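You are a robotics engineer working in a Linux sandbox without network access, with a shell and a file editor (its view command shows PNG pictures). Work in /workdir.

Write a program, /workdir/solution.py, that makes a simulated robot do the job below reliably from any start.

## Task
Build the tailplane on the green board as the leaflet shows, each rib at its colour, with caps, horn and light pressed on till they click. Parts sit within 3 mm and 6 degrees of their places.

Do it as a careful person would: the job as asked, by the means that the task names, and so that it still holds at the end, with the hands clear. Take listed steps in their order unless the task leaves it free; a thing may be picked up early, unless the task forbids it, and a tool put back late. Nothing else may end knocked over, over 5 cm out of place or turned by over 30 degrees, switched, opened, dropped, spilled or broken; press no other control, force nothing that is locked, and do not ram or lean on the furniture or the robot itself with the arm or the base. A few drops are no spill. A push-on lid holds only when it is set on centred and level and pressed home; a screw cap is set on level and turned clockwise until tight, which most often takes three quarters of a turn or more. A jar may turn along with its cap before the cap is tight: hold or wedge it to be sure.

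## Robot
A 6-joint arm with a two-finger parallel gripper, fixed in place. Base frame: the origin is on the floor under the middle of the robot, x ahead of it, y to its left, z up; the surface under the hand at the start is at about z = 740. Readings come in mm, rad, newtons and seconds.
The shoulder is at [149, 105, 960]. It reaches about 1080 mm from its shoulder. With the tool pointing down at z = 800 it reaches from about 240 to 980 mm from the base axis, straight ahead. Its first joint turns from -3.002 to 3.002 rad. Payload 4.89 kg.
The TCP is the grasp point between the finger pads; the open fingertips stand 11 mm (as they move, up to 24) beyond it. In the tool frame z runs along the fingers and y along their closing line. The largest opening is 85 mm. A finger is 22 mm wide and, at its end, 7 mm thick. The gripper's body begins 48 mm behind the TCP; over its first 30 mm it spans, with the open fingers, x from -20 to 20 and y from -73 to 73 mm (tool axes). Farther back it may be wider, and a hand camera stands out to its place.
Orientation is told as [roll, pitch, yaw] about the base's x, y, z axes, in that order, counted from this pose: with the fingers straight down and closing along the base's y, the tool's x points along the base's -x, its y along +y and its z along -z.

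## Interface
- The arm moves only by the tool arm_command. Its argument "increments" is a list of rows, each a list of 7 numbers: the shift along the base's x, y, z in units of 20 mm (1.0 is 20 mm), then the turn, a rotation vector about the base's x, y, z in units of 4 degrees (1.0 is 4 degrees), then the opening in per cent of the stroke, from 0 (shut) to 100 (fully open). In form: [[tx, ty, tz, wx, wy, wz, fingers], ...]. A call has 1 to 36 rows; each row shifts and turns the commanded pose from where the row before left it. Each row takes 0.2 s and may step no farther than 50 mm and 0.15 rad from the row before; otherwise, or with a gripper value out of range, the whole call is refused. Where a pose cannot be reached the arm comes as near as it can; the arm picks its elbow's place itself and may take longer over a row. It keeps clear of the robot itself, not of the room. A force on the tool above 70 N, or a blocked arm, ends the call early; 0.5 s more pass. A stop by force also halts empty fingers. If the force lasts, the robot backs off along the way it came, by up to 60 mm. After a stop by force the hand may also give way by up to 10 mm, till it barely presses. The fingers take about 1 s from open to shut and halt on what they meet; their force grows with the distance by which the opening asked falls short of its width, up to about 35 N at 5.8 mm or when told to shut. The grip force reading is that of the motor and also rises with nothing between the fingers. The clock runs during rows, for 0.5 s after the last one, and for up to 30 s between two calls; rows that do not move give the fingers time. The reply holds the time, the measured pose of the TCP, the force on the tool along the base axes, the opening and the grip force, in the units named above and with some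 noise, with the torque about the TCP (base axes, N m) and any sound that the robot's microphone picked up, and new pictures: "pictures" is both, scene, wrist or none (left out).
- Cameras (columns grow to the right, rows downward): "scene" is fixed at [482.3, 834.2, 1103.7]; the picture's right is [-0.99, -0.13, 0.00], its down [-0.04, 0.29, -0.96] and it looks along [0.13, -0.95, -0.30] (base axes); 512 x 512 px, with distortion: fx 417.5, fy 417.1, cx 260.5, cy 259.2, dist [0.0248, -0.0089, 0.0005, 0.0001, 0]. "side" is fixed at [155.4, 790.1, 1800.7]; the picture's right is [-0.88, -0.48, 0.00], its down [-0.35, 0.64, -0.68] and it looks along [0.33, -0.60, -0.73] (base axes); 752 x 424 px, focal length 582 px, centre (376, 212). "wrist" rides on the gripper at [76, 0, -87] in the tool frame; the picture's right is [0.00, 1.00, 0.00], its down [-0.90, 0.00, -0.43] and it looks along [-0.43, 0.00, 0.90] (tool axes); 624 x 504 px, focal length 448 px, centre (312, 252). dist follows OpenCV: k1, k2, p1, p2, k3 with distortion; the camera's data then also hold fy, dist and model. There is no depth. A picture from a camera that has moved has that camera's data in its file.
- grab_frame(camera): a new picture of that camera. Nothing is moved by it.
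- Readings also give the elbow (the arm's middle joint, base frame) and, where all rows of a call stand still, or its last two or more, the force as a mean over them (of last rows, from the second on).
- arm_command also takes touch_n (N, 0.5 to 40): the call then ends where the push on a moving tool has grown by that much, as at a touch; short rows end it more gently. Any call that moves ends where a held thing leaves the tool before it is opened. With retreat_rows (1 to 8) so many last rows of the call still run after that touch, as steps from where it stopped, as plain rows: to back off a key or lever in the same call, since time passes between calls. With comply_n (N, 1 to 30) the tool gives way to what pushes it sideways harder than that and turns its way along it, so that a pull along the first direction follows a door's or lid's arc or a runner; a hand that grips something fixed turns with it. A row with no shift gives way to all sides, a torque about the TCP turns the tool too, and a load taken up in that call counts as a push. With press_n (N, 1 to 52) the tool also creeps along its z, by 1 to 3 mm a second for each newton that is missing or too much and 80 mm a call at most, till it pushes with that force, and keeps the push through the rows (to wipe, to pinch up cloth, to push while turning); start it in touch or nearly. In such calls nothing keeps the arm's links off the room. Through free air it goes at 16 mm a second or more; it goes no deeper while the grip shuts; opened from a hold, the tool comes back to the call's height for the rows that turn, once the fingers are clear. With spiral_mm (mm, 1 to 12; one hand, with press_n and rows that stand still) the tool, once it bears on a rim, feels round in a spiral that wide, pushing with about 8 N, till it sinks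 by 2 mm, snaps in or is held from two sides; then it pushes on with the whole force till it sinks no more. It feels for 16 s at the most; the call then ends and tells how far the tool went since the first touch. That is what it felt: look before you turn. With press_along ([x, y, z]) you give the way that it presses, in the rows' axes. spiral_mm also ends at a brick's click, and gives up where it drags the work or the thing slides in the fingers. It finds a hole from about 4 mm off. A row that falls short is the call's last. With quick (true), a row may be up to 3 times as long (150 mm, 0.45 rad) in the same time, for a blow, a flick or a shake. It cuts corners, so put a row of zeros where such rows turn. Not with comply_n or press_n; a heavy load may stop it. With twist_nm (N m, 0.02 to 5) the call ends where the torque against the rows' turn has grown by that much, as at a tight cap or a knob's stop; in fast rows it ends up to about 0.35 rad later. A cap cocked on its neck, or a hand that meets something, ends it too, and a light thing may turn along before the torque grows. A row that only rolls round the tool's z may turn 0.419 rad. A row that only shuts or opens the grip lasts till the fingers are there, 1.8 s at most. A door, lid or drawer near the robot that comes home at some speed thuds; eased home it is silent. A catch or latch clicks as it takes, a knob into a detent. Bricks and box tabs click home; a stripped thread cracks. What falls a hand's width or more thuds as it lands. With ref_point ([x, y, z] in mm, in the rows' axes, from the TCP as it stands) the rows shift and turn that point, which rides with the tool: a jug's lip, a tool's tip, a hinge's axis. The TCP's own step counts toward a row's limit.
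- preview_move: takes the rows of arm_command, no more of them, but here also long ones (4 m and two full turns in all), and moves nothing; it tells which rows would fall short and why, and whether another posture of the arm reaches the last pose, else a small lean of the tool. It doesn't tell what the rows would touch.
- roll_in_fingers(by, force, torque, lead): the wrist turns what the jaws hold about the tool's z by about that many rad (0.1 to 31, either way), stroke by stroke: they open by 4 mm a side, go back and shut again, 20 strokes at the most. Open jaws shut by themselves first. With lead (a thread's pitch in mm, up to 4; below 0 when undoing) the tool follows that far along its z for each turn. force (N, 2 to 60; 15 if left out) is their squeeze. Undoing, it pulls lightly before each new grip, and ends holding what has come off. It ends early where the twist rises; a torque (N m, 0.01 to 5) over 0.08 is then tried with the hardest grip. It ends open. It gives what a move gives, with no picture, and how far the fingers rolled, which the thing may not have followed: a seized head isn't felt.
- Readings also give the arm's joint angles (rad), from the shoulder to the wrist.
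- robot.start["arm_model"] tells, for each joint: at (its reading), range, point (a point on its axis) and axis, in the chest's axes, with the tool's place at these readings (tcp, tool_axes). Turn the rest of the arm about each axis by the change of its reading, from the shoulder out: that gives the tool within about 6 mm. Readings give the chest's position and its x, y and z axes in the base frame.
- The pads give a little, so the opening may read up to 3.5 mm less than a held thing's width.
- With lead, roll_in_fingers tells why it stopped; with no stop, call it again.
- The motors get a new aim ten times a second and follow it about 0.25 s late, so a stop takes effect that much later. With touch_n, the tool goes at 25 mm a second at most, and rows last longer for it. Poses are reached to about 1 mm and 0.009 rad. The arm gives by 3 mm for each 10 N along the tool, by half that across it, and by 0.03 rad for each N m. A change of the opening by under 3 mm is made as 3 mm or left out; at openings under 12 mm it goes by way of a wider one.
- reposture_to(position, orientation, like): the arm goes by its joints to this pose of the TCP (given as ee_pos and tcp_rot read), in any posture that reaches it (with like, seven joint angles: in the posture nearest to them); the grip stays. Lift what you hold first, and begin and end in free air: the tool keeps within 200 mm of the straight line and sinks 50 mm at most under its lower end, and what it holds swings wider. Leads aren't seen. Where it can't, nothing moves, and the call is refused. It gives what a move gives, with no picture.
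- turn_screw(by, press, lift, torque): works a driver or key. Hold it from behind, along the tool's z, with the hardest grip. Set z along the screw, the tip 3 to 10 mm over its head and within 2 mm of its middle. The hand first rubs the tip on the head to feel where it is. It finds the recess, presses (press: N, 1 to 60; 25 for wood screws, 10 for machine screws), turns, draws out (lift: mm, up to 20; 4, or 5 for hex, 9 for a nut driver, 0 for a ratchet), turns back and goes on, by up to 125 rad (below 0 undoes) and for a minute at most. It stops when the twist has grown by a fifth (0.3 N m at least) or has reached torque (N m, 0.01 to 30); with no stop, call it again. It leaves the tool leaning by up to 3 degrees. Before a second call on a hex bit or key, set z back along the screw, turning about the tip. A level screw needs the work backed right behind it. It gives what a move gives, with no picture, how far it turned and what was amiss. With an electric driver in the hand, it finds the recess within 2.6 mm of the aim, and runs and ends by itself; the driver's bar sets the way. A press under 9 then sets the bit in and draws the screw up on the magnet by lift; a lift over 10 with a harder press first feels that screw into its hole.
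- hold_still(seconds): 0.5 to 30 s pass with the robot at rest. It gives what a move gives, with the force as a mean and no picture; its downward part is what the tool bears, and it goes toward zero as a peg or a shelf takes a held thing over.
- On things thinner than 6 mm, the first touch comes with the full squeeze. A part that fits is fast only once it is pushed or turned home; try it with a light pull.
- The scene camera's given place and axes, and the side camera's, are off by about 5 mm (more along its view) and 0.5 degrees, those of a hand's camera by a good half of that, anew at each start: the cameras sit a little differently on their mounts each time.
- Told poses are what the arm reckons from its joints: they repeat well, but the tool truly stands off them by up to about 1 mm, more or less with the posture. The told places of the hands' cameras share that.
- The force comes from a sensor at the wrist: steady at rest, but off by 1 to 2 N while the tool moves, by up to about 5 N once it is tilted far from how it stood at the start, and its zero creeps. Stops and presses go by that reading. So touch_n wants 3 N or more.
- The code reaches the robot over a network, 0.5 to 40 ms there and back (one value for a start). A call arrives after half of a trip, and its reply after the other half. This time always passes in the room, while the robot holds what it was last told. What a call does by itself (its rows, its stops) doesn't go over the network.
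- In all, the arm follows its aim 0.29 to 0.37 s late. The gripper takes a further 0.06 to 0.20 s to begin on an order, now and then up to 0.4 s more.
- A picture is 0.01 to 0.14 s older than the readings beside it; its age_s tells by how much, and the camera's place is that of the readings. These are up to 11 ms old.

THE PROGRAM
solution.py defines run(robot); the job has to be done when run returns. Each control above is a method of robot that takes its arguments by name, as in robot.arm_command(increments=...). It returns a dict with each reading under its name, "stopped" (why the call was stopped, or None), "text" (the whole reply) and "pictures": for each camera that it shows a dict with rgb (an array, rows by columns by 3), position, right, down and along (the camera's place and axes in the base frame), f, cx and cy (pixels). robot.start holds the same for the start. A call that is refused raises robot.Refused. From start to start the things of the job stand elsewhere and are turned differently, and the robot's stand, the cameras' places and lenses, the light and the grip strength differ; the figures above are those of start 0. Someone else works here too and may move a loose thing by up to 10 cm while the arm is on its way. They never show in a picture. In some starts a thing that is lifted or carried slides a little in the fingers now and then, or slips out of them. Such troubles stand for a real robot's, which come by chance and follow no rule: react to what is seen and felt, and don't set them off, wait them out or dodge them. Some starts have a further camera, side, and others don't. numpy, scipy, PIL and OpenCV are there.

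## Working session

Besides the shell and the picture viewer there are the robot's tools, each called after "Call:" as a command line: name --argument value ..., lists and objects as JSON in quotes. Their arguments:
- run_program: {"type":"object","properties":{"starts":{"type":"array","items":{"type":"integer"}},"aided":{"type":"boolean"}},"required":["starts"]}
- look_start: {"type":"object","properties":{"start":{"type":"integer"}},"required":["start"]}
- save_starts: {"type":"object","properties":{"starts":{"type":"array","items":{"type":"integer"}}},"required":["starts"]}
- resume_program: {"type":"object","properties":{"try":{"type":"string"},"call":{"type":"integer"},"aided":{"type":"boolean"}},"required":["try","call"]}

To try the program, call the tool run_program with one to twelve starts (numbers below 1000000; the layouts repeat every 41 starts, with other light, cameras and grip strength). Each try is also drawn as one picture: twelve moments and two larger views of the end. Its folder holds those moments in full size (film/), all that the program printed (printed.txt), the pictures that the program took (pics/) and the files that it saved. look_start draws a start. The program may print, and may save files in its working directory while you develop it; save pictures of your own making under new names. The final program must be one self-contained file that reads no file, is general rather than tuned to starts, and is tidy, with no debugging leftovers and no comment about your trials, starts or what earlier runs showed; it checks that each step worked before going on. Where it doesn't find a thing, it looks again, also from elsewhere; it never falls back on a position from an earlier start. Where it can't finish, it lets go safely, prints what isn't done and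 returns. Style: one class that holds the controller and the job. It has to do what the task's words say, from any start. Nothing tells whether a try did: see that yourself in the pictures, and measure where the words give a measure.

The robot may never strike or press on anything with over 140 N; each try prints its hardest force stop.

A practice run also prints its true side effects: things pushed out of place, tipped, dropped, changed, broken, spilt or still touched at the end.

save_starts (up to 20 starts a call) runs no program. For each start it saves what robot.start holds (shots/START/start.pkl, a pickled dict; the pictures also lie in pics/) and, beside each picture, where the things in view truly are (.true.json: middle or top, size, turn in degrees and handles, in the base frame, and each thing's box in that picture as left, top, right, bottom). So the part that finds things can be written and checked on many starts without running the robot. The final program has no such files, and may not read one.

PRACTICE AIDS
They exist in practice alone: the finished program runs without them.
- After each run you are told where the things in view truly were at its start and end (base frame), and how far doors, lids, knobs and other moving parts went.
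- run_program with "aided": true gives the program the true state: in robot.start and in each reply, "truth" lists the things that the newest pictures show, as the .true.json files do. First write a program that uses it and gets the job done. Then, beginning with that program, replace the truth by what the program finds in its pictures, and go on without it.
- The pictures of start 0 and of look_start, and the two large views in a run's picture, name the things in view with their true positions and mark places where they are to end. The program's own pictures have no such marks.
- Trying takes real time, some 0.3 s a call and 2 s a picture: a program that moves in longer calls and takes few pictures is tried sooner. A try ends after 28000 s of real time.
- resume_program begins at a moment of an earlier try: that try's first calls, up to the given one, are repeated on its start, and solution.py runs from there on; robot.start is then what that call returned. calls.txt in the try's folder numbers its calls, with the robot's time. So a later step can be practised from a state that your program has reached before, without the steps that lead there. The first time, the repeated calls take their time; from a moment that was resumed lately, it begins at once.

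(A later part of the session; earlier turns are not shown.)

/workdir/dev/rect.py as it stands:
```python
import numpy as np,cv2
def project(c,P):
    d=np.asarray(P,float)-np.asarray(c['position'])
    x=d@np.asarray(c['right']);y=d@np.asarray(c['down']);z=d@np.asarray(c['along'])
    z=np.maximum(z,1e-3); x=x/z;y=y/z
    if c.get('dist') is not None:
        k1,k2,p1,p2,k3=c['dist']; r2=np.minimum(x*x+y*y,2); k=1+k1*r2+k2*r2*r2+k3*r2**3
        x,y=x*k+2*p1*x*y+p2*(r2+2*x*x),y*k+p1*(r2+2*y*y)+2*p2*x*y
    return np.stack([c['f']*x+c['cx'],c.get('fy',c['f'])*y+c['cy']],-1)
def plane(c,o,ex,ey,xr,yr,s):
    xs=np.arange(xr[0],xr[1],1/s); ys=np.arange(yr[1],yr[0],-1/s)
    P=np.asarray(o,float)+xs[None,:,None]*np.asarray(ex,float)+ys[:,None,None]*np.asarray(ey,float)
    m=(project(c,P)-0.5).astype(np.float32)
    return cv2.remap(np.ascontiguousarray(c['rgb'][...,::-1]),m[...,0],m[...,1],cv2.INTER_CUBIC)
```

```bash
cd /workdir; cat runs/*4_start0/printed.txt | cut -c1-120; ls runs
```

```text
board [ 665.7 -100.  1039.8] [665.8, -99.5, 1040.0] [0.003, 0.269, 0.0] None 3.9
board [ 685.  -119.3 1039.8] [685.3, -119.2, 1039.8] [0.0, 0.271, 1.569] None 9.0
board [ 685.   -80.7 1039.8] [685.0, -80.7, 1039.9] [0.003, 0.267, -1.568] None 17.1
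boardtop [676.3  50.  838.8] [676.9, 49.9, 838.9] [0.0, 0.443, -0.002] None 22.2
boardtop [786.3  50.  838.8] [786.8, 50.2, 838.6] [0.0, 0.443, -0.002] None 23.9
boardtop [ 676.3 -100.   838.8] [676.5, -100.0, 839.2] [0.0, 0.443, -0.002] None 27.6
boardtop [ 786.3 -100.   838.8] [787.2, -99.7, 838.4] [0.0, 0.443, -0.002] None 29.2
boardtop [ 676.3 -250.   838.8] [677.1, -249.5, 839.4] [0.0, 0.443, 0.0] None 32.9
boardtop [ 786.3 -250.   838.8] [787.3, -250.0, 839.4] [0.0, 0.443, -0.002] None 34.5
boardside [690.   18.2 816.6] [690.0, 19.0, 817.4] [0.0, -0.694, -1.567] None 40.2
boardside [631.8  70.  816.6] [632.3, 70.2, 816.5] [0.002, -0.695, -0.005] None 45.7
boardside [ 570.9 -210.   812.4] [571.9, -209.5, 812.7] [0.002, -0.695, -0.005] None 50.2
boardside [ 690.  -218.2  816.6] [690.6, -217.7, 816.8] [-0.002, -0.691, 1.566] None 55.7
spartop [546.3  20.  843.8] [546.3, 20.2, 843.9] [-0.002, 0.44, -0.003] None 61.4
sparside [433.7  20.  818.5] [449.6, 20.4, 879.0] [0.0, -0.583, -0.002] None 65.5
sparside2 [498.8  20.  839.6] [514.5, 20.5, 900.3] [0.0, -0.271, -0.003] None 69.0
spartop [ 546.3 -100.   843.8] [562.1, -99.3, 904.8] [-0.005, 0.607, -0.007] None 73.1
sparside [ 433.7 -100.   818.5] [449.0, -99.0, 879.6] [0.006, -0.581, 0.0] None 77.8
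sparside2 [ 498.8 -100.   839.6] [514.6, -98.6, 900.2] [-0.002, -0.268, 0.002] None 81.3
spartop [ 546.3 -220.   843.8] [561.8, -219.0, 904.4] [0.0, 0.602, 0.0] None 85.6
sparside [ 433.7 -220.   818.5] [449.7, -218.3, 879.1] [-0.003, -0.581, 0.002] None 90.3
sparside2 [ 498.8 -220.   839.6] [514.8, -218.8, 900.6] [-0.004, -0.27, 0.002] None 93.8
sparend [ 515.  -308.2  821.6] [531.8, -307.0, 882.4] [0.0, -0.531, 1.566] None 99.1
ribside [575.   63.1 827. ] [592.2, 65.3, 887.6] [0.002, -0.581, 1.569] None 104.2
ribside [575.   87.4 848.4] [592.0, 89.7, 909.5] [0.0, -0.267, 1.572] None 107.7
ribside [575.  389.9 881.1] [592.0, 392.1, 941.9] [0.0, -0.182, -1.569] None 115.9
ribtop [601.3 180.  873.8] [618.0, 182.1, 934.7] [0.002, 0.606, -0.002] None 121.2
ribtop [601.3 290.  873.8] [617.4, 292.8, 934.7] [-0.004, 0.605, -0.002] None 122.8
ribend [437.8 230.  825.9] [454.3, 232.5, 886.7] [-0.003, -0.527, 0.004] None 127.5
rootside [829.5 141.2 826.7] [846.1, 143.3, 887.4] [0.004, -0.579, 1.395] None 132.6
roottop [855.2 229.  879.4] [865.2, 211.6, 939.5] [0.126, 0.225, 0.319] None 137.5
tiptop [800.9 313.  872.6] [810.5, 295.6, 932.5] [0.126, 0.225, 0.319] None 139.2
tipside [801.3 243.2 860.3] [810.5, 224.9, 921.1] [-0.094, -0.44, 2.087] None 144.7
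tipside [779.5 367.  859. ] [788.6, 349.4, 919.4] [-0.07, -0.354, -1.058] None 153.0
tipend [684.7 302.4 831.5] [694.1, 284.0, 892.0] [-0.171, -0.604, 0.558] None 158.3
brtop [732.9 214.1 822.8] [742.3, 195.9, 882.9] [0.187, 0.392, 0.633] None 163.1
brside [717.4 158.  811.4] [727.2, 140.4, 872.1] [-0.21, -0.682, 2.271] None 169.0
brside [813.7  87.3 808.8] [823.0, 69.4, 869.2] [-0.243, -0.729, 1.876] None 172.9
eltop [ 626.3 -510.   858.8] [635.4, -528.0, 918.6] [0.183, 0.391, 0.337] None 178.9
eltop [ 756.2 -514.1  862.6] [670.3, -529.2, 922.9] [0.161, 0.347, 0.237] None 181.9
elend [ 482.9 -510.   800.8] [396.6, -525.2, 860.9] [-0.402, -0.506, 0.632] None 186.6
elside [ 645.  -673.3  845.7] [429.9, -561.5, 921.9] [-0.394, -0.375, 0.932] None 190.3
horn [ 531.3 -420.   808.8] [317.4, -305.8, 868.8] [-1.049, 0.504, -0.611] None 196.1
horn [ 459.9 -420.   803.2] [246.8, -305.5, 926.7] [-0.431, -0.465, -0.6] None 200.4
horn [ 500.  -379.9  803.2] [285.7, -265.1, 926.6] [-0.43, -0.464, -2.169] None 205.9
horn [ 480.  -454.7  803.2] [264.7, -340.4, 926.6] [-0.435, -0.466, 0.45] None 215.9
cap [ 561.3 -290.   808.8] [346.6, -175.9, 932.7] [-1.052, 0.504, -0.612] None 221.2
cap [ 489.8 -304.6  801. ] [275.7, -190.3, 975.3] [-0.398, -0.501, -0.265] None 225.6
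rodend [ 522.2 -410.   801. ] [307.7, -295.4, 975.3] [-0.401, -0.505, -0.613] None 229.3
light [ 677.9 -608.6  801. ] [463.6, -493.6, 975.1] [-0.398, -0.503, -1.137] None 233.8
light [ 732.8 -640.3  813.3] [519.0, -526.2, 987.8] [-0.946, 0.361, -1.091] None 238.6
003_start0
004_start0
```

View /workdir/runs/004_start0/film.png

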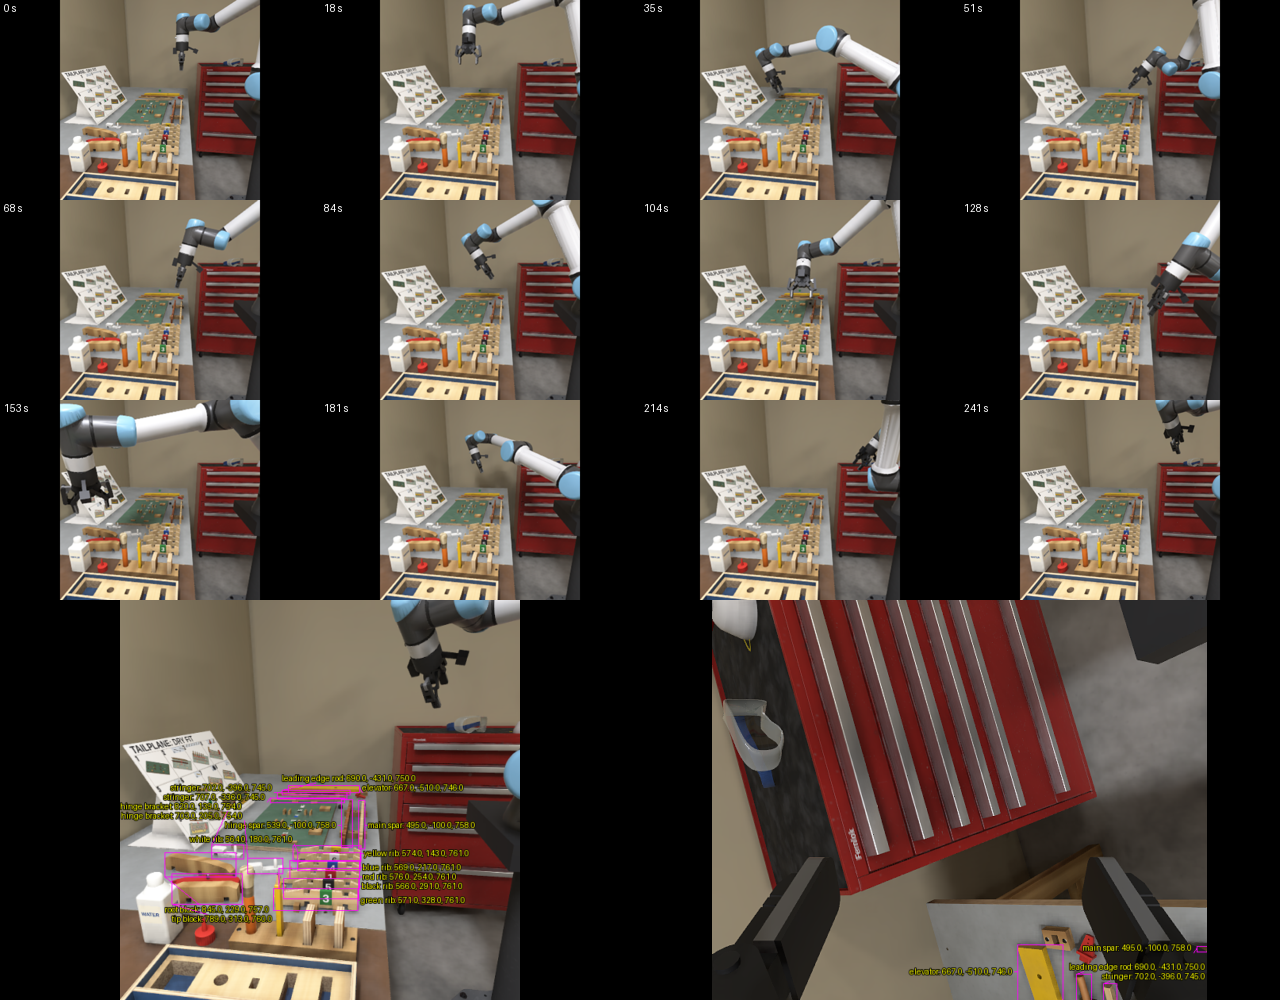

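```bash
cd /workdir/runs/004_start0; python3 - <<'E'
import pickle,cv2,numpy as np
S=pickle.load(open('shots.pkl','rb'))
ims=[s['rgb'][::-1,::-1,::-1] for s in S]
m=np.vstack([np.hstack([ims[k] for k in (9,10,11)]),np.hstack([ims[k] for k in (4,17,23)])])
cv2.imwrite('/tmp/m1.png',m)
E
```

```text
(no output)
```

View /tmp/m1.png

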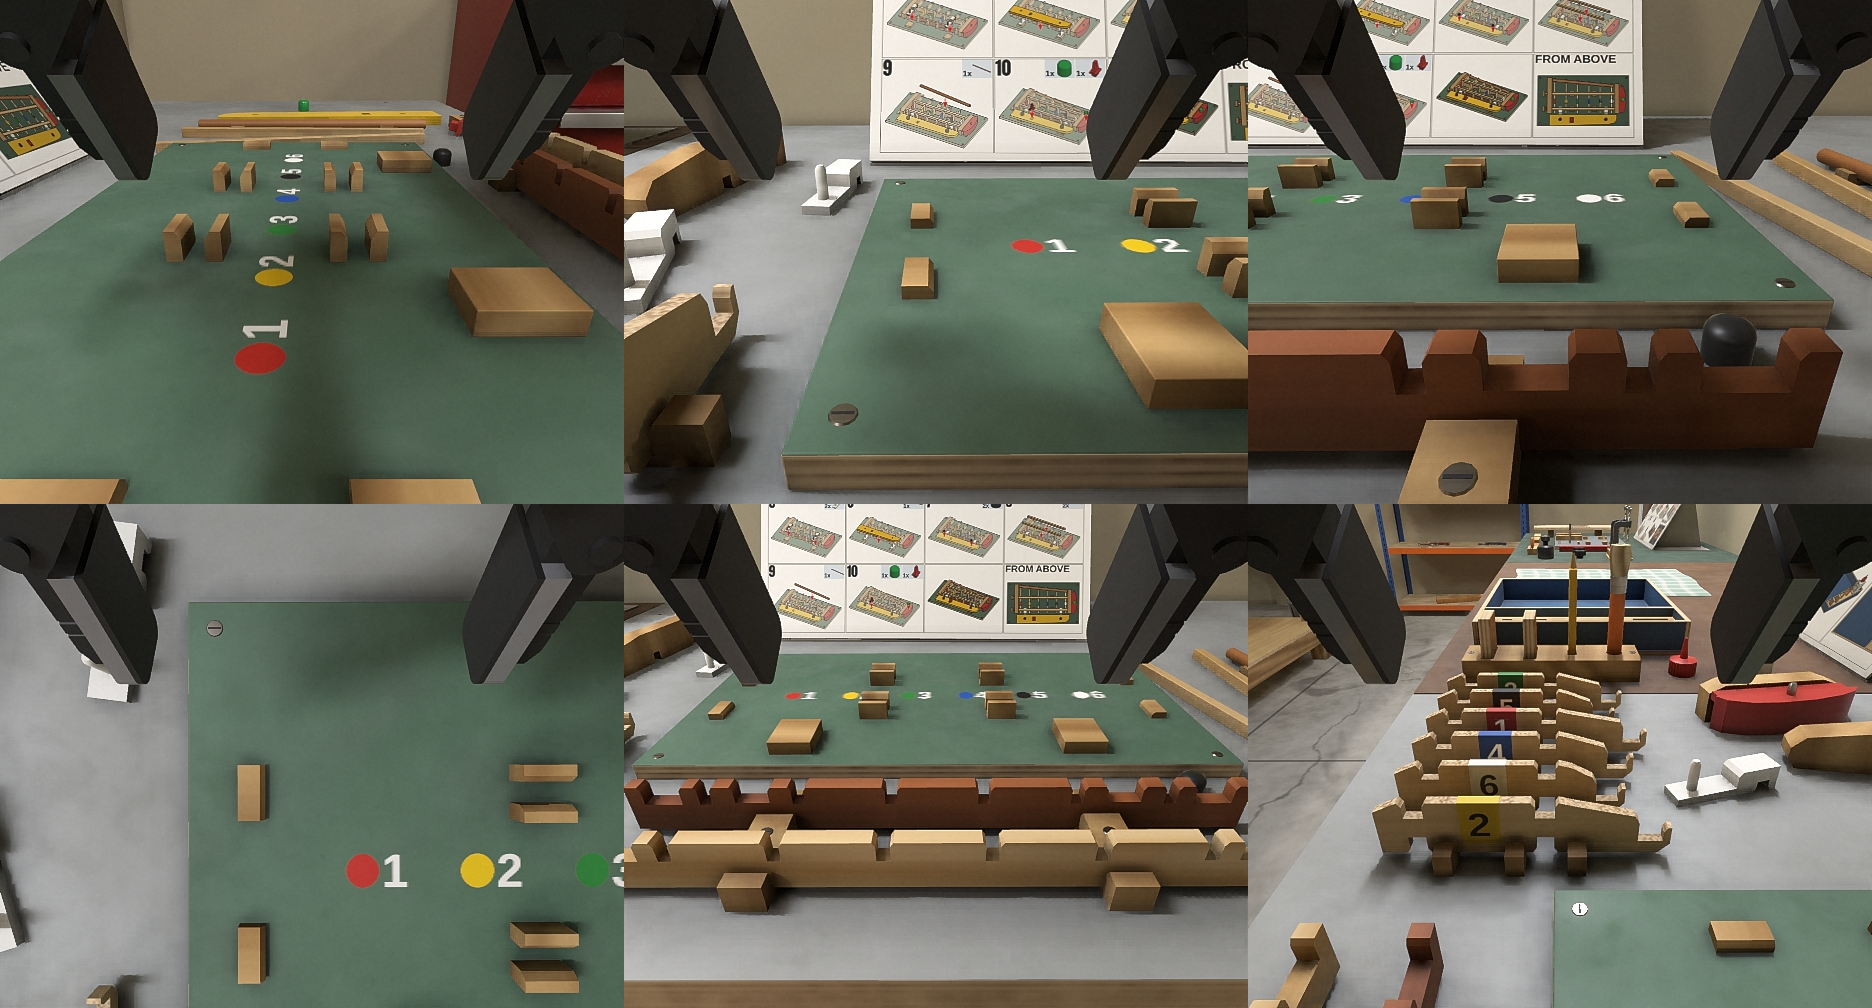

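```bash
cd /workdir; cat > dev/base.py <<'E'
import numpy as np, cv2, pickle
from scipy.spatial.transform import Rotation as Rot
R0=np.diag([-1.,1.,-1.])
CAM_T=np.array([76.,0,-87])
CAM_R=np.array([[0,1,0],[-0.903,0,-0.4295],[-0.4295,0,0.903]]).T
def Rz(a): return Rot.from_euler('z',a).as_matrix()
def Ry(a): return Rot.from_euler('y',a).as_matrix()
def Rx(a): return Rot.from_euler('x',a).as_matrix()
def ik(p,R):
    z=R[:,2]; W=np.array(p)-242.2*z-[60,0,960]
    d=np.hypot(*W[:2])
    if d<140: return None
    q1=np.arctan2(W[1],W[0])-np.arcsin(134/d)
    t=np.array([-np.sin(q1),np.cos(q1),0]); n=np.cross(z,t); n/=np.linalg.norm(n)
    w=W-100*n-134*t; r=w@[np.cos(q1),np.sin(q1),0]
    q7=np.arctan2(np.cross(-n,R[:,0])@z,-n@R[:,0])
    return q1,r,np.hypot(r,w[2]),q7
class B:
    def __init__(s,robot):
        s.r=robot; s.g=100.; s.shots=[]; s.note(robot.start)
    def note(s,r):
        s.last=r; s.p=np.array(r['ee_pos'],float); s.R=Rot.from_euler('xyz',r['tcp_rot']).as_matrix()@R0
    def move(s,p,R=None,g=None,step=45,astep=0.14,hold=0,**kw):
        R=s.R if R is None else R
        if g is not None: s.g=g
        d=np.array(p,float)-s.p; w=Rot.from_matrix(R@s.R.T).as_rotvec()
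        n=int(max(1,np.ceil(np.linalg.norm(d)/step),np.ceil(np.linalg.norm(w)/astep)))
        rows=[[*(d/n/20),*(np.degrees(w)/n/4),s.g]]*n+[[0,0,0,0,0,0,s.g]]*hold
        rows=[[float(x) for x in r] for r in rows]
        while rows:
            s.note(s.r.arm_command(increments=rows[:36],**kw)); rows=rows[36:]
            if s.last['stopped']: print('STOP',s.last['stopped']); break
        s.err=(s.p-p).round(1),np.degrees(Rot.from_matrix(s.R@R.T).as_rotvec()).round(2)
        return s.last
    def shot(s,tag=''):
        r=s.r.grab_frame(camera='wrist'); c=r['pictures']['wrist']; c['tag']=tag; c['ee']=s.last['ee_pos']; c['rot']=s.last['tcp_rot']; c['truth']=r.get('truth'); c['width']=s.last['width']; s.shots.append(c); return c
    def save(s,name='shots.pkl'): pickle.dump(s.shots,open(name,'wb'))
    def W(s,u,v,z): return np.array([705+v,-100-u,z])
    def L(b,u,v,z,d,tilt,yaw,tag,fine=0):
        t=np.radians(tilt); y=np.radians(yaw)
        R=Rz(y)@Ry(-(t-0.444))@R0
        p=b.W(u,v,z)-R@CAM_R[:,2]*d-R@CAM_T
        k=ik(p,R)
        if k is None or k[1]<170 or k[2]>810 or abs(k[3])>3: print('skip',tag,k); return
        if np.linalg.norm(p-b.p)>120 or np.linalg.norm(Rot.from_matrix(R@b.R.T).as_rotvec())>0.3:
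            b.move([*b.p[:2],max(b.p[2],880)])
            y0=Rot.from_matrix(b.R@R0.T).as_euler('xyz')[2]
            if abs(y0-y)>1.5: b.move([620,(b.p[1]+p[1])/2,930],Rz((y+y0)/2)@R0)
            b.move([*p[:2],max(p[2],880)],R)
        b.move(p,R,hold=2); o=[b.err]
        for i in range(fine): b.move(p,R,hold=1); o.append(b.err)
        print(len(b.shots),tag,*[f'{a}{c}' for a,c in o])
        b.shot(tag)
E
cat > dev/e2.py <<'E'
def run(robot):
    b=B(robot); L=b.L
    for yaw in (0,90,-90):
        L(0,-20,750,400,10,yaw,'board',3)
    for u in (-120,0,120):
        L(u,-190,765,190,0,0,'spartop',3)
        L(u,-166,765,190,50,0,'sparside2',2)
    L(150,-190,760,190,65,90,'sparend')
    L(-243,-130,761,210,70,90,'ribside'); L(-243,-80,761,170,70,90,'ribside');L(-243,-170,761,170,70,90,'ribside'); L(-428,-130,775,230,45,-90,'ribside')
    for u in (-280,-390): L(u,-135,765,220,0,0,'ribtop')
    L(-300,-200,760,200,45,0,'ribend'); L(-300,-60,760,180,55,150,'ribnose')
    L(-329,140,757,220,68,70,'rootside'); L(-329,140,757,230,20,0,'roottop')
    L(-413,84,760,220,20,0,'tiptop');L(-413,84,760,230,50,100,'tipside'); L(-413,84,760,220,45,-80,'tipside');L(-413,40,760,200,60,10,'tipend')
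    L(-305,-2,754,180,0,17,'brtop'); L(-305,-2,754,180,68,107,'brside'); L(-239,115,754,180,70,83,'brside'); L(-305,-2,754,180,55,-163+360,'brend')
    L(410,-110,750,220,5,0,'eltop'); L(410,40,750,240,25,-30,'eltop'); L(410,-170,746,180,62,0,'elend'); L(410,-60,746,300,65,-90,'elside')
    L(320,-205,750,170,0,0,'horn'); L(320,-205,750,170,60,0,'horn'); L(320,-205,750,170,65,-90,'horn'); L(320,-205,750,170,65,70,'horn'); L(320,-205,750,170,65,150,'horn')
    L(190,-175,750,170,0,0,'cap'); L(190,-175,750,170,68,80,'cap');  L(310,-140,750,170,60,0,'rodend')
    L(530,10,750,170,68,-30,'light');L(530,10,750,190,25,-30,'light')
    b.move([500,-300,950],R0)
    b.save()
E
cat dev/base.py dev/e2.py > solution.py
```

```text
(no output)
```

Call:
run_program --starts '[0]'

```text
start 0: the program ran to its end; ended at 241 s after 197 calls; force stops 0; side effects: none; picture: runs/005_start0/film.png
truly, at the start (base frame, mm): main spar middle [495.0, -100.0, 758.0], turned -90.0 degrees; hinge spar middle [539.0, -100.0, 758.0], turned -90.0 degrees; red rib middle [576.0, 254.0, 761.0], turned -90.0 degrees; yellow rib middle [574.0, 143.0, 761.0], turned -90.0 degrees; green rib middle [571.0, 328.0, 761.0], turned -90.0 degrees; blue rib middle [569.0, 217.0, 761.0], turned -90.0 degrees; black rib middle [566.0, 291.0, 761.0], turned -90.0 degrees; white rib middle [564.0, 180.0, 761.0], turned -90.0 degrees; root block middle [845.0, 229.0, 757.0], turned 80.0 degrees; tip block middle [789.0, 313.0, 760.0], turned -81.0 degrees; hinge bracket middle [703.0, 205.0, 754.0], turned -73.0 degrees; hinge bracket middle [820.0, 139.0, 754.0], turned -97.0 degrees; elevator middle [667.0, -510.0, 746.0], turned 1.0 degrees; stringer middle [707.0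, -336.0, 745.0], turned 10.0 degrees; stringer middle [702.0, -396.0, 745.0], turned -2.0 degrees; leading edge rod middle [690.0, -431.0, 750.0], turned 0.0 degrees
truly, at the end (base frame, mm): main spar middle [495.0, -100.0, 758.0], turned -90.0 degrees; hinge spar middle [539.0, -100.0, 758.0], turned -90.0 degrees; red rib middle [576.0, 254.0, 761.0], turned -90.0 degrees; yellow rib middle [574.0, 143.0, 761.0], turned -90.0 degrees; green rib middle [571.0, 328.0, 761.0], turned -90.0 degrees; blue rib middle [569.0, 217.0, 761.0], turned -90.0 degrees; black rib middle [566.0, 291.0, 761.0], turned -90.0 degrees; white rib middle [564.0, 180.0, 761.0], turned -90.0 degrees; root block middle [845.0, 229.0, 757.0], turned 80.0 degrees; tip block middle [789.0, 313.0, 760.0], turned -81.0 degrees; hinge bracket middle [721.0, 153.0, 754.0], turned -75.0 degrees; hinge bracket middle [820.0, 139.0, 754.0], turned -97.0 degrees; elevator middle [667.0, -510.0, 746.0], turned 1.0 degrees; stringer middle [707.0, -336.0, 745.0], turned 10.0 degrees; stringer middle [702.0, -396.0, 745.0], turned -2.0 degrees; leading edge rod middle [690.0, -431.0, 750.0], turned 0.0 degrees
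31] [-0.2 -0.2 -0.1][ 0.14 -0.28 -0.2 ] [-0.3  0.2  1. ][-0.43  0.17 -0.14] [-0.2 -0.1 -0.3][0.03 0.28 0.41]
3 spartop [ 0.   0.8 -0.6][ 0.21 -0.   -0.33] [0.1 0.2 0.4][-0.36 -0.11  0.17] [ 0.4 -1.1  0.3][ 0.16 -0.06  0.21] [-0.8 -0.3 -0.7][ 0.1   0.46 -0.34]
4 sparside2 [-0.1 -0.3  0. ][-0.1  -0.02 -0.16] [-0.2 -0.4  0. ][-0.1   0.04  0.35] [-0.5  0.5  0. ][ 0.36  0.04 -0.12]
5 spartop [-0.1  0.7  0.1][0.15 0.17 0.04] [ 0.  -0.1  0.3][ 0.26 -0.34 -0.01] [0.  0.  0.3][-0.26  0.06 -0.11] [ 0.3 -0.3 -0.8][-0.    0.06  0.29]
6 sparside2 [-0.5  0.3  0.1][-0.21 -0.42 -0.1 ] [0.7 0.1 0.2][ 0.16  0.15 -0.1 ] [-0.2  0.   0.2][ 0.16  0.15 -0.1 ]
7 spartop [-0.3  0.4  0.4][-0.1  -0.17  0.05] [-0.2  0.4 -0.6][-0.16  0.23  0.07] [ 0.8 -0.4  0.4][-0.16  0.23  0.07] [-0.4  0.3 -0.8][ 0.47 -0.11  0.07]
8 sparside2 [ 0.2  0.6 -0.2][ 0.   -0.02  0.11] [-0.8 -0.6 -0.2][ 0.   -0.02  0.11] [ 0.2  0.6 -0.2][ 0.   -0.02  0.11]
9 sparend [ 0.1  0.5 -0. ][ 0.03  0.22 -0.09]
10 ribside [ 0.3 -0.7 -0.3][ 0.07  0.08 -0.14]
11 ribside [-0.2  0.4 -0.3][ 0.07  0.08 -0.14]
12 ribside [ 0.3  0.  -0.1][0.02 0.   0.3 ]
13 ribside [ 0.3 -0.4 -0.4][ 0.14 -0.   -0.13]
14 ribtop [ 0.   0.5 -0.2][-0.36 -0.34 -0.12]
15 ribtop [-0.1  0.3  0.2][ 0.21  0.17 -0.1 ]
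16 ribend [ 0.1  0.5 -0.9][-0.27 -0.03 -0.1 ]
17 ribnose [ 0.4 -0.2 -0.3][ 0.25 -0.07 -0.03]
18 rootside [ 0.4 -0.1  0.1][-0.15  0.06 -0.21]
19 roottop [ 0.2 -0.9 -1.1][ 0.23  0.29 -0.19]
20 tiptop [0.3 1.  0.4][ 0.11 -0.05 -0.13]
21 tipside [0.2 1.  0.3][-0.01 -0.16 -0.09]
22 tipside [-0.1  0.1  1. ][ 0.01 -0.27 -0.  ]
23 tipend [ 0.4 -0.5 -0.6][0.22 0.11 0.07]
24 brtop [-0.2  0.4 -0.5][-0.08 -0.09  0.07]
25 brside [-0.2 -0.   0.2][0.01 0.   0.2 ]
26 brside [-0.2  0.6  0.1][ 0.1  -0.22  0.11]
skip brend (np.float64(0.14475898916274357), np.float64(734.6954983270352), np.float64(744.2125273300444), np.float64(3.0091767835852243))
27 eltop [-0.9 -1.  -0.1][-0.11 -0.16 -0.02]
28 eltop [-0.3  0.2 -0.1][-0.09  0.07  0.21]
29 elend [ 0.2  0.  -0.5][-0.14  0.35 -0.27]
30 elside [ 0.2 -0.3  0.1][0.08 0.09 0.32]
31 horn [ 0.   0.2 -0.8][-0.   -0.06 -0.52]
32 horn [ 0.1 -0.1  0. ][0.09 0.24 0.06]
33 horn [ 0.3 -0.4 -0.2][-0.03 -0.31 -0.33]
34 horn [-0.4 -0.4 -0.3][-0.18  0.25  0.28]
35 horn [-17.1  -5.4  74.4][ -1.35   0.88 -31.84]
36 cap [-0.2  0.2 -0.4][-0.16  0.06  0.25]
37 cap [-0.1 -0.7  0.1][-0.11  0.28  0.1 ]
38 rodend [-0.1  0.  -0.8][-0.19 -0.16  0.39]
39 light [-0.3  0.5  0.1][-0.12 -0.21 -0.42]
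40 light [-0.7 -0.1 -0.9][0.44 0.3  0.09]
```

```bash
cd /workdir; cat runs/*5_start0/printed.txt | cut -c1-170; ls runs
```

```text
0 board [ 0.5 -1.2  0.2][ 0.17 -0.03 -0.05] [-0.7  0.  -0.5][-0.39 -0.14 -0.01] [0.5 0.  0.5][ 0.17 -0.03 -0.05] [-0.6 -0.3 -0.6][ 0.17 -0.03 -0.05]
1 board [0.6 0.3 0.3][-0.09  0.11  0.04] [ 0.  -0.8 -0.8][ 0.54 -0.28  0.09] [-0.3  0.1  0.5][-0.09  0.11  0.04] [-0.3  0.1  0.5][-0.09  0.11  0.04]
2 board [ 0.6 -0.1 -0.1][ 0.15 -0.28  0.31] [-0.2 -0.2 -0.1][ 0.14 -0.28 -0.2 ] [-0.3  0.2  1. ][-0.43  0.17 -0.14] [-0.2 -0.1 -0.3][0.03 0.28 0.41]
3 spartop [ 0.   0.8 -0.6][ 0.21 -0.   -0.33] [0.1 0.2 0.4][-0.36 -0.11  0.17] [ 0.4 -1.1  0.3][ 0.16 -0.06  0.21] [-0.8 -0.3 -0.7][ 0.1   0.46 -0.34]
4 sparside2 [-0.1 -0.3  0. ][-0.1  -0.02 -0.16] [-0.2 -0.4  0. ][-0.1   0.04  0.35] [-0.5  0.5  0. ][ 0.36  0.04 -0.12]
5 spartop [-0.1  0.7  0.1][0.15 0.17 0.04] [ 0.  -0.1  0.3][ 0.26 -0.34 -0.01] [0.  0.  0.3][-0.26  0.06 -0.11] [ 0.3 -0.3 -0.8][-0.    0.06  0.29]
6 sparside2 [-0.5  0.3  0.1][-0.21 -0.42 -0.1 ] [0.7 0.1 0.2][ 0.16  0.15 -0.1 ] [-0.2  0.   0.2][ 0.16  0.15 -0.1 ]
7 spartop [-0.3  0.4  0.4][-0.1  -0.17  0.05] [-0.2  0.4 -0.6][-0.16  0.23  0.07] [ 0.8 -0.4  0.4][-0.16  0.23  0.07] [-0.4  0.3 -0.8][ 0.47 -0.11  0.07]
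8 sparside2 [ 0.2  0.6 -0.2][ 0.   -0.02  0.11] [-0.8 -0.6 -0.2][ 0.   -0.02  0.11] [ 0.2  0.6 -0.2][ 0.   -0.02  0.11]
9 sparend [ 0.1  0.5 -0. ][ 0.03  0.22 -0.09]
10 ribside [ 0.3 -0.7 -0.3][ 0.07  0.08 -0.14]
11 ribside [-0.2  0.4 -0.3][ 0.07  0.08 -0.14]
12 ribside [ 0.3  0.  -0.1][0.02 0.   0.3 ]
13 ribside [ 0.3 -0.4 -0.4][ 0.14 -0.   -0.13]
14 ribtop [ 0.   0.5 -0.2][-0.36 -0.34 -0.12]
15 ribtop [-0.1  0.3  0.2][ 0.21  0.17 -0.1 ]
16 ribend [ 0.1  0.5 -0.9][-0.27 -0.03 -0.1 ]
17 ribnose [ 0.4 -0.2 -0.3][ 0.25 -0.07 -0.03]
18 rootside [ 0.4 -0.1  0.1][-0.15  0.06 -0.21]
19 roottop [ 0.2 -0.9 -1.1][ 0.23  0.29 -0.19]
20 tiptop [0.3 1.  0.4][ 0.11 -0.05 -0.13]
21 tipside [0.2 1.  0.3][-0.01 -0.16 -0.09]
22 tipside [-0.1  0.1  1. ][ 0.01 -0.27 -0.  ]
23 tipend [ 0.4 -0.5 -0.6][0.22 0.11 0.07]
24 brtop [-0.2  0.4 -0.5][-0.08 -0.09  0.07]
25 brside [-0.2 -0.   0.2][0.01 0.   0.2 ]
26 brside [-0.2  0.6  0.1][ 0.1  -0.22  0.11]
skip brend (np.float64(0.14475898916274357), np.float64(734.6954983270352), np.float64(744.2125273300444), np.float64(3.0091767835852243))
27 eltop [-0.9 -1.  -0.1][-0.11 -0.16 -0.02]
28 eltop [-0.3  0.2 -0.1][-0.09  0.07  0.21]
29 elend [ 0.2  0.  -0.5][-0.14  0.35 -0.27]
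30 elside [ 0.2 -0.3  0.1][0.08 0.09 0.32]
31 horn [ 0.   0.2 -0.8][-0.   -0.06 -0.52]
32 horn [ 0.1 -0.1  0. ][0.09 0.24 0.06]
33 horn [ 0.3 -0.4 -0.2][-0.03 -0.31 -0.33]
34 horn [-0.4 -0.4 -0.3][-0.18  0.25  0.28]
35 horn [-17.1  -5.4  74.4][ -1.35   0.88 -31.84]
36 cap [-0.2  0.2 -0.4][-0.16  0.06  0.25]
37 cap [-0.1 -0.7  0.1][-0.11  0.28  0.1 ]
38 rodend [-0.1  0.  -0.8][-0.19 -0.16  0.39]
39 light [-0.3  0.5  0.1][-0.12 -0.21 -0.42]
40 light [-0.7 -0.1 -0.9][0.44 0.3  0.09]
003_start0
004_start0
005_start0
```

```bash
cd /workdir/runs/005_start0; python3 - <<'E'
import pickle,cv2,numpy as np
S=pickle.load(open('shots.pkl','rb'))
ims=[s['rgb'][::-1,::-1,::-1] for s in S]
def M(n,ks):
    cv2.imwrite(f'/tmp/m{n}.png',np.vstack([np.hstack([ims[k][100:] for k in ks[i:i+3]]) for i in range(0,len(ks),3)]))
M(1,[11,12,17,18,21,22,23,25,26])
M(2,[27,29,31,32,33,34,37,38,39])
E
```

```text
(no output)
```

View /tmp/m1.png

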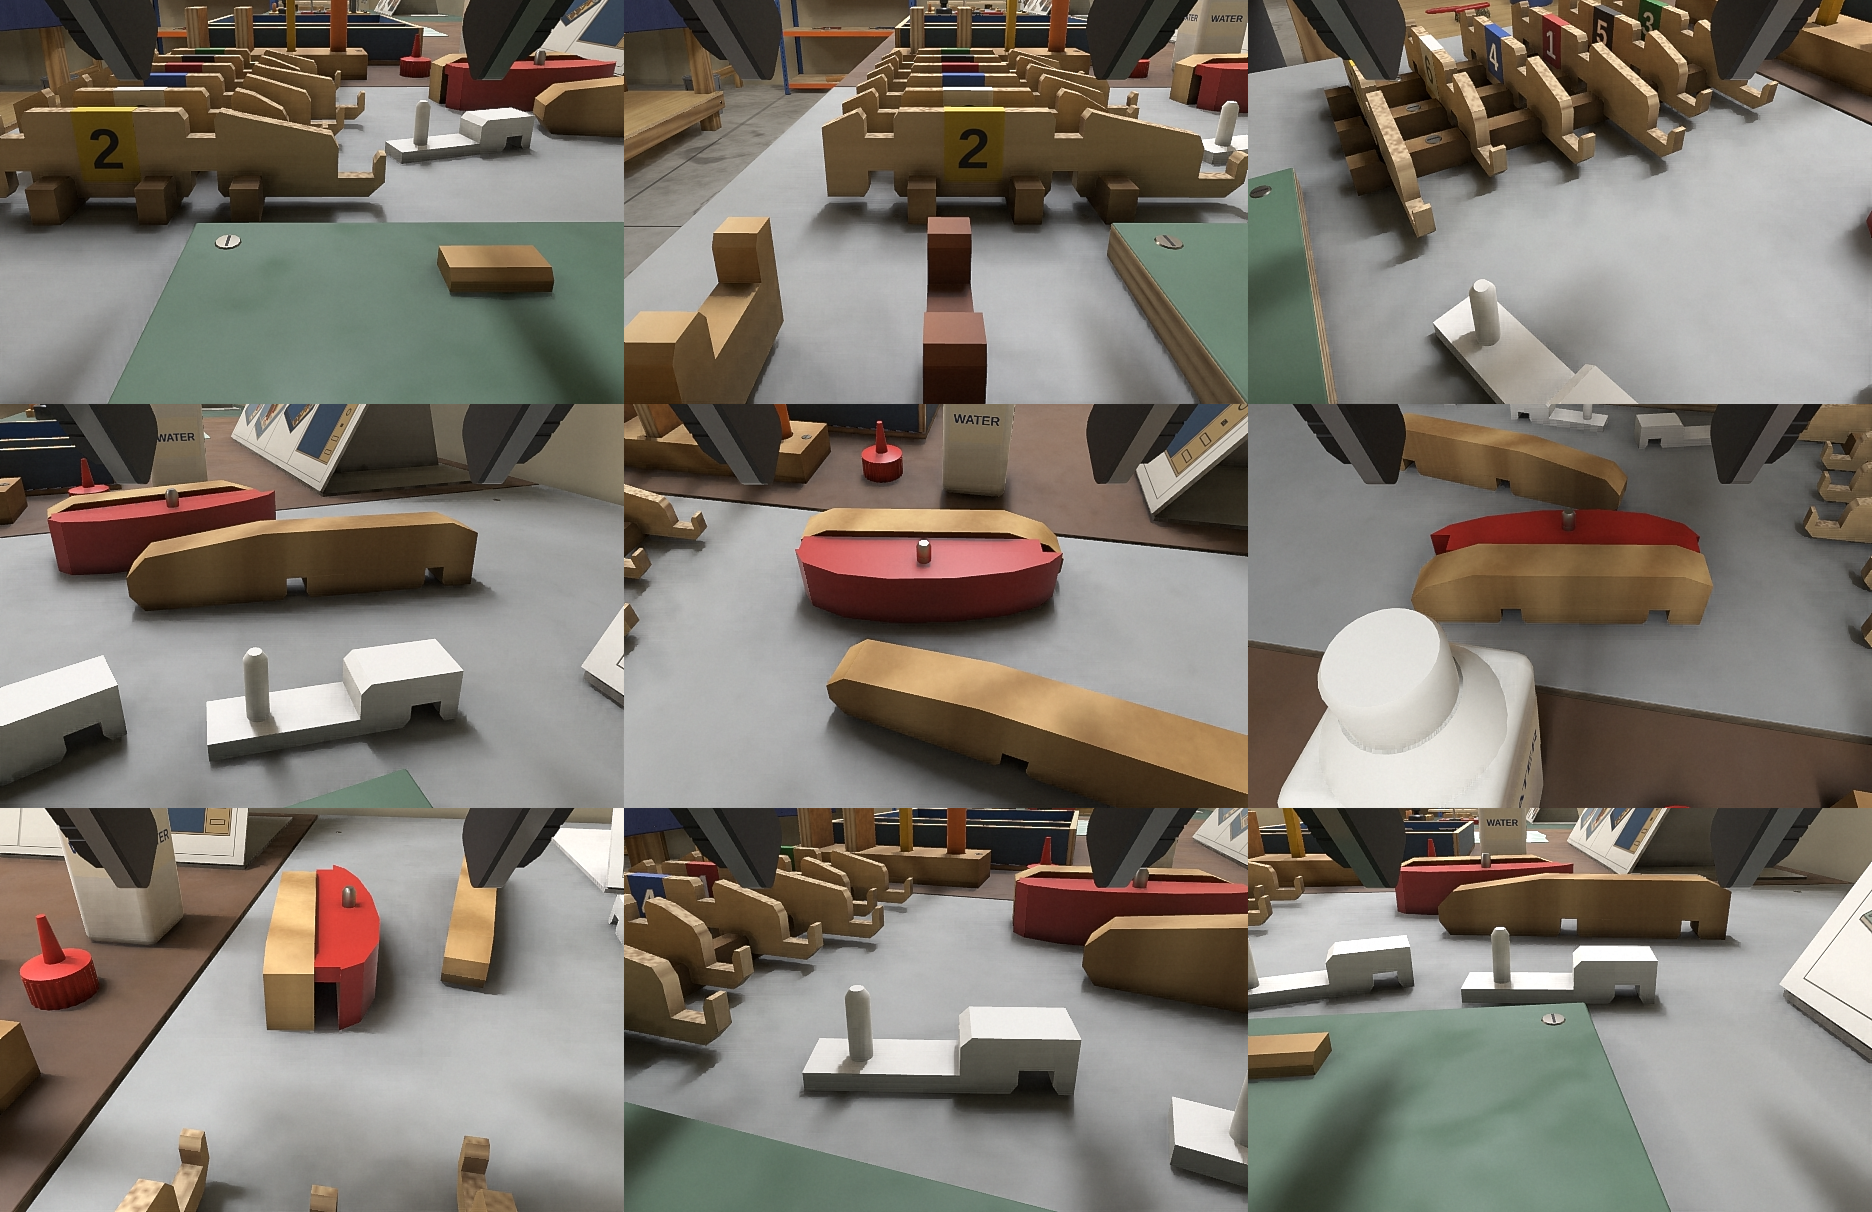

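View /tmp/m2.png

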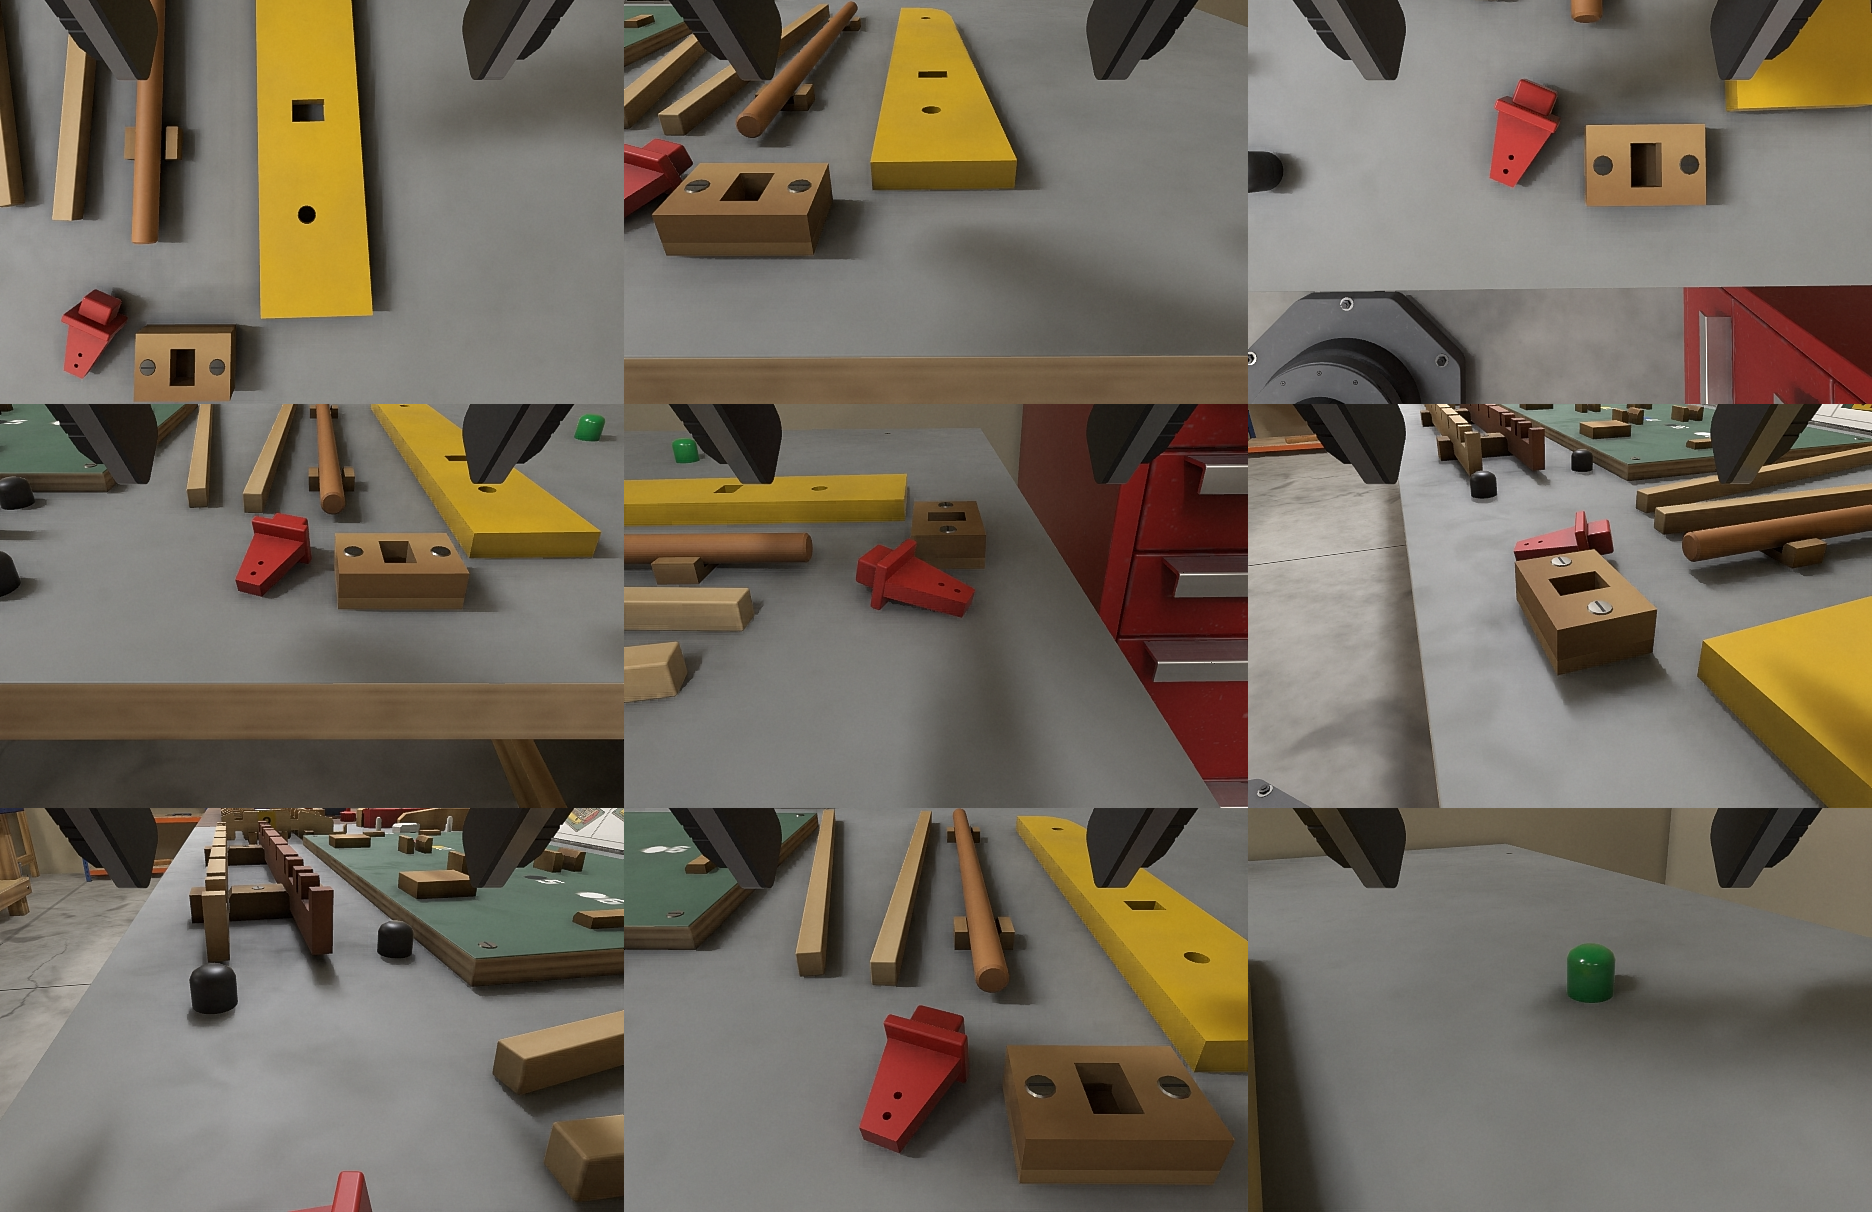

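```bash
cd /workdir; cat > dev/cal0.py <<'E'
import sys; sys.path.insert(0,'/workdir/dev')
import pickle,numpy as np,cv2
from rect import *
from scipy.optimize import least_squares
from scipy.spatial.transform import Rotation as Rot
S=pickle.load(open('/workdir/runs/005_start0/shots.pkl','rb'))+pickle.load(open('/workdir/runs/004_start0/shots.pkl','rb'))[:14]
def fix(c,h):
    R=np.array([c['right'],c['down'],c['along']]).T
    R2=R@Rot.from_rotvec(h[3:6]).as_matrix()
    d=dict(c); d['position']=c['position']+R@h[:3]; d['right'],d['down'],d['along']=R2.T; return d
def W(u,v,z): return np.array([705+v,-100-u,z],float)
if __name__=='__main__':
    obs=[]
    h=np.zeros(6); X=np.array([W(-130+50*i,-5,752) for i in range(6)])
    for it in range(2):
        obs=[]
        for k in [0,1,2]+list(range(41,54)):
            c=fix(S[k],h)
            for i in (0,1,3,5):
                uv=project(c,X[i])
                if not(30<uv[0]<594 and 30<uv[1]<474) or (uv[1]>300 and abs(uv[0]-312)>130): continue
                im=plane(c,X[i],[1,0,0],[0,1,0],(-14,14),(-14,14),4).astype(float)
                bg=np.median(im.reshape(-1,3),0); d=np.linalg.norm(im-bg,axis=2)
                m=(d>0.5*np.percentile(d,90)).astype(np.uint8); m=cv2.morphologyEx(m,cv2.MORPH_OPEN,np.ones((15,15)))
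                n,l,st,ce=cv2.connectedComponentsWithStats(m)
                if n<2: continue
                j=1+np.argmax(st[1:,4])
                if not 0.7<st[j,4]/16/(np.pi*49)<1.3: continue
                P=X[i]+[ce[j,0]/4-14,14-ce[j,1]/4,0]
                obs.append((k,i,project(c,P),st[j,4]/16))
        def res(x):
            Y=x[6:].reshape(6,3)
            return np.concatenate([project(fix(S[k],x[:6]),Y[i])-uv for k,i,uv,_ in obs]+[1e-3*(x[6:]-X.ravel())])
        r=least_squares(res,np.r_[h,X.ravel()],loss='soft_l1'); h=r.x[:6]; X=r.x[6:].reshape(6,3)
        print(len(obs),h[:3].round(2),np.degrees(h[3:]).round(2),np.std(r.fun[:-18])); print(X.round(2))
    print(np.sqrt(np.median([o[3] for o in obs])/np.pi))
    for (k,i,_,_),e in zip(obs,r.fun[:-18].reshape(-1,2)): print(k,i,e.round(1),end='; ')
    np.save('/workdir/dev/h0.npy',h)
E
python3 - <<'E'
import sys; sys.path.insert(0,'/workdir/dev')
from cal0 import *
im=plane(S[0],W(0,0,752),[0,-1,0],[1,0,0],(-220,220),(-130,130),3)
cv2.imwrite('/tmp/m.png',im)
E
python3 dev/cal0.py
```

```text
44 [-0.08 -0.49 -0.83] [-0.24 -0.14  0.14] 0.2434433014986634
[[ 704.97   27.61  752.37]
 [ 704.93  -23.37  752.24]
 [ 700.    -70.    752.  ]
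 [ 704.92 -125.09  752.25]
 [ 700.   -170.    752.  ]
 [ 704.87 -227.2   752.08]]
43 [-0.1  -0.56 -0.76] [-0.25 -0.14  0.14] 0.232809867110202
[[ 704.95   27.59  752.35]
 [ 704.93  -23.39  752.2 ]
 [ 700.    -70.    752.  ]
 [ 704.9  -125.08  752.24]
 [ 700.   -170.    752.  ]
 [ 704.85 -227.24  752.07]]
7.3168124195264355
0 0 [-0.2 -0. ]; 0 1 [-0.3 -0.1]; 0 3 [-0.1 -0. ]; 0 5 [-0.3  0. ]; 1 0 [ 0.1 -0. ]; 1 1 [ 0.1 -0.1]; 1 3 [-0.  0.]; 1 5 [-0.  -0.2]; 2 0 [-0.   0.3]; 2 1 [-0.   0.3]; 2 3 [0.  0.2]; 2 5 [0.  0.5]; 41 0 [ 0.1 -0.1]; 41 1 [ 0.1 -0.1]; 41 3 [ 0.2 -0. ]; 41 5 [ 0. -0.]; 42 0 [-0.1 -0. ]; 42 1 [-0.1 -0.1]; 42 3 [-0.2  0.1]; 42 5 [-0.2 -0. ]; 43 0 [ 0.1 -0.1]; 43 1 [ 0.2 -0.1]; 43 3 [ 0.2 -0.2]; 43 5 [0.3 0.1]; 44 0 [-0.   0.5]; 45 0 [-0.2 -0.1]; 45 1 [-0.5  0. ]; 46 3 [-0.5 -0.1]; 47 1 [0.5 0. ]; 47 3 [0.6 0.1]; 48 5 [ 0.2 -0.3]; 49 5 [0.2 0.1]; 50 0 [-0.4 -0.1]; 50 1 [-0.3  0.1]; 50 3 [-0.2  0.3]; 50 5 [-0.1  0.2]; 51 0 [0.6 0.2]; 51 1 [0.5 0.1]; 52 5 [0.5 0. ]; 53 0 [-0.2 -0.4]; 53 1 [-0.2 -0.6]; 53 3 [ 0.  -0.2]; 53 5 [ 0.1 -0.2]; 
```

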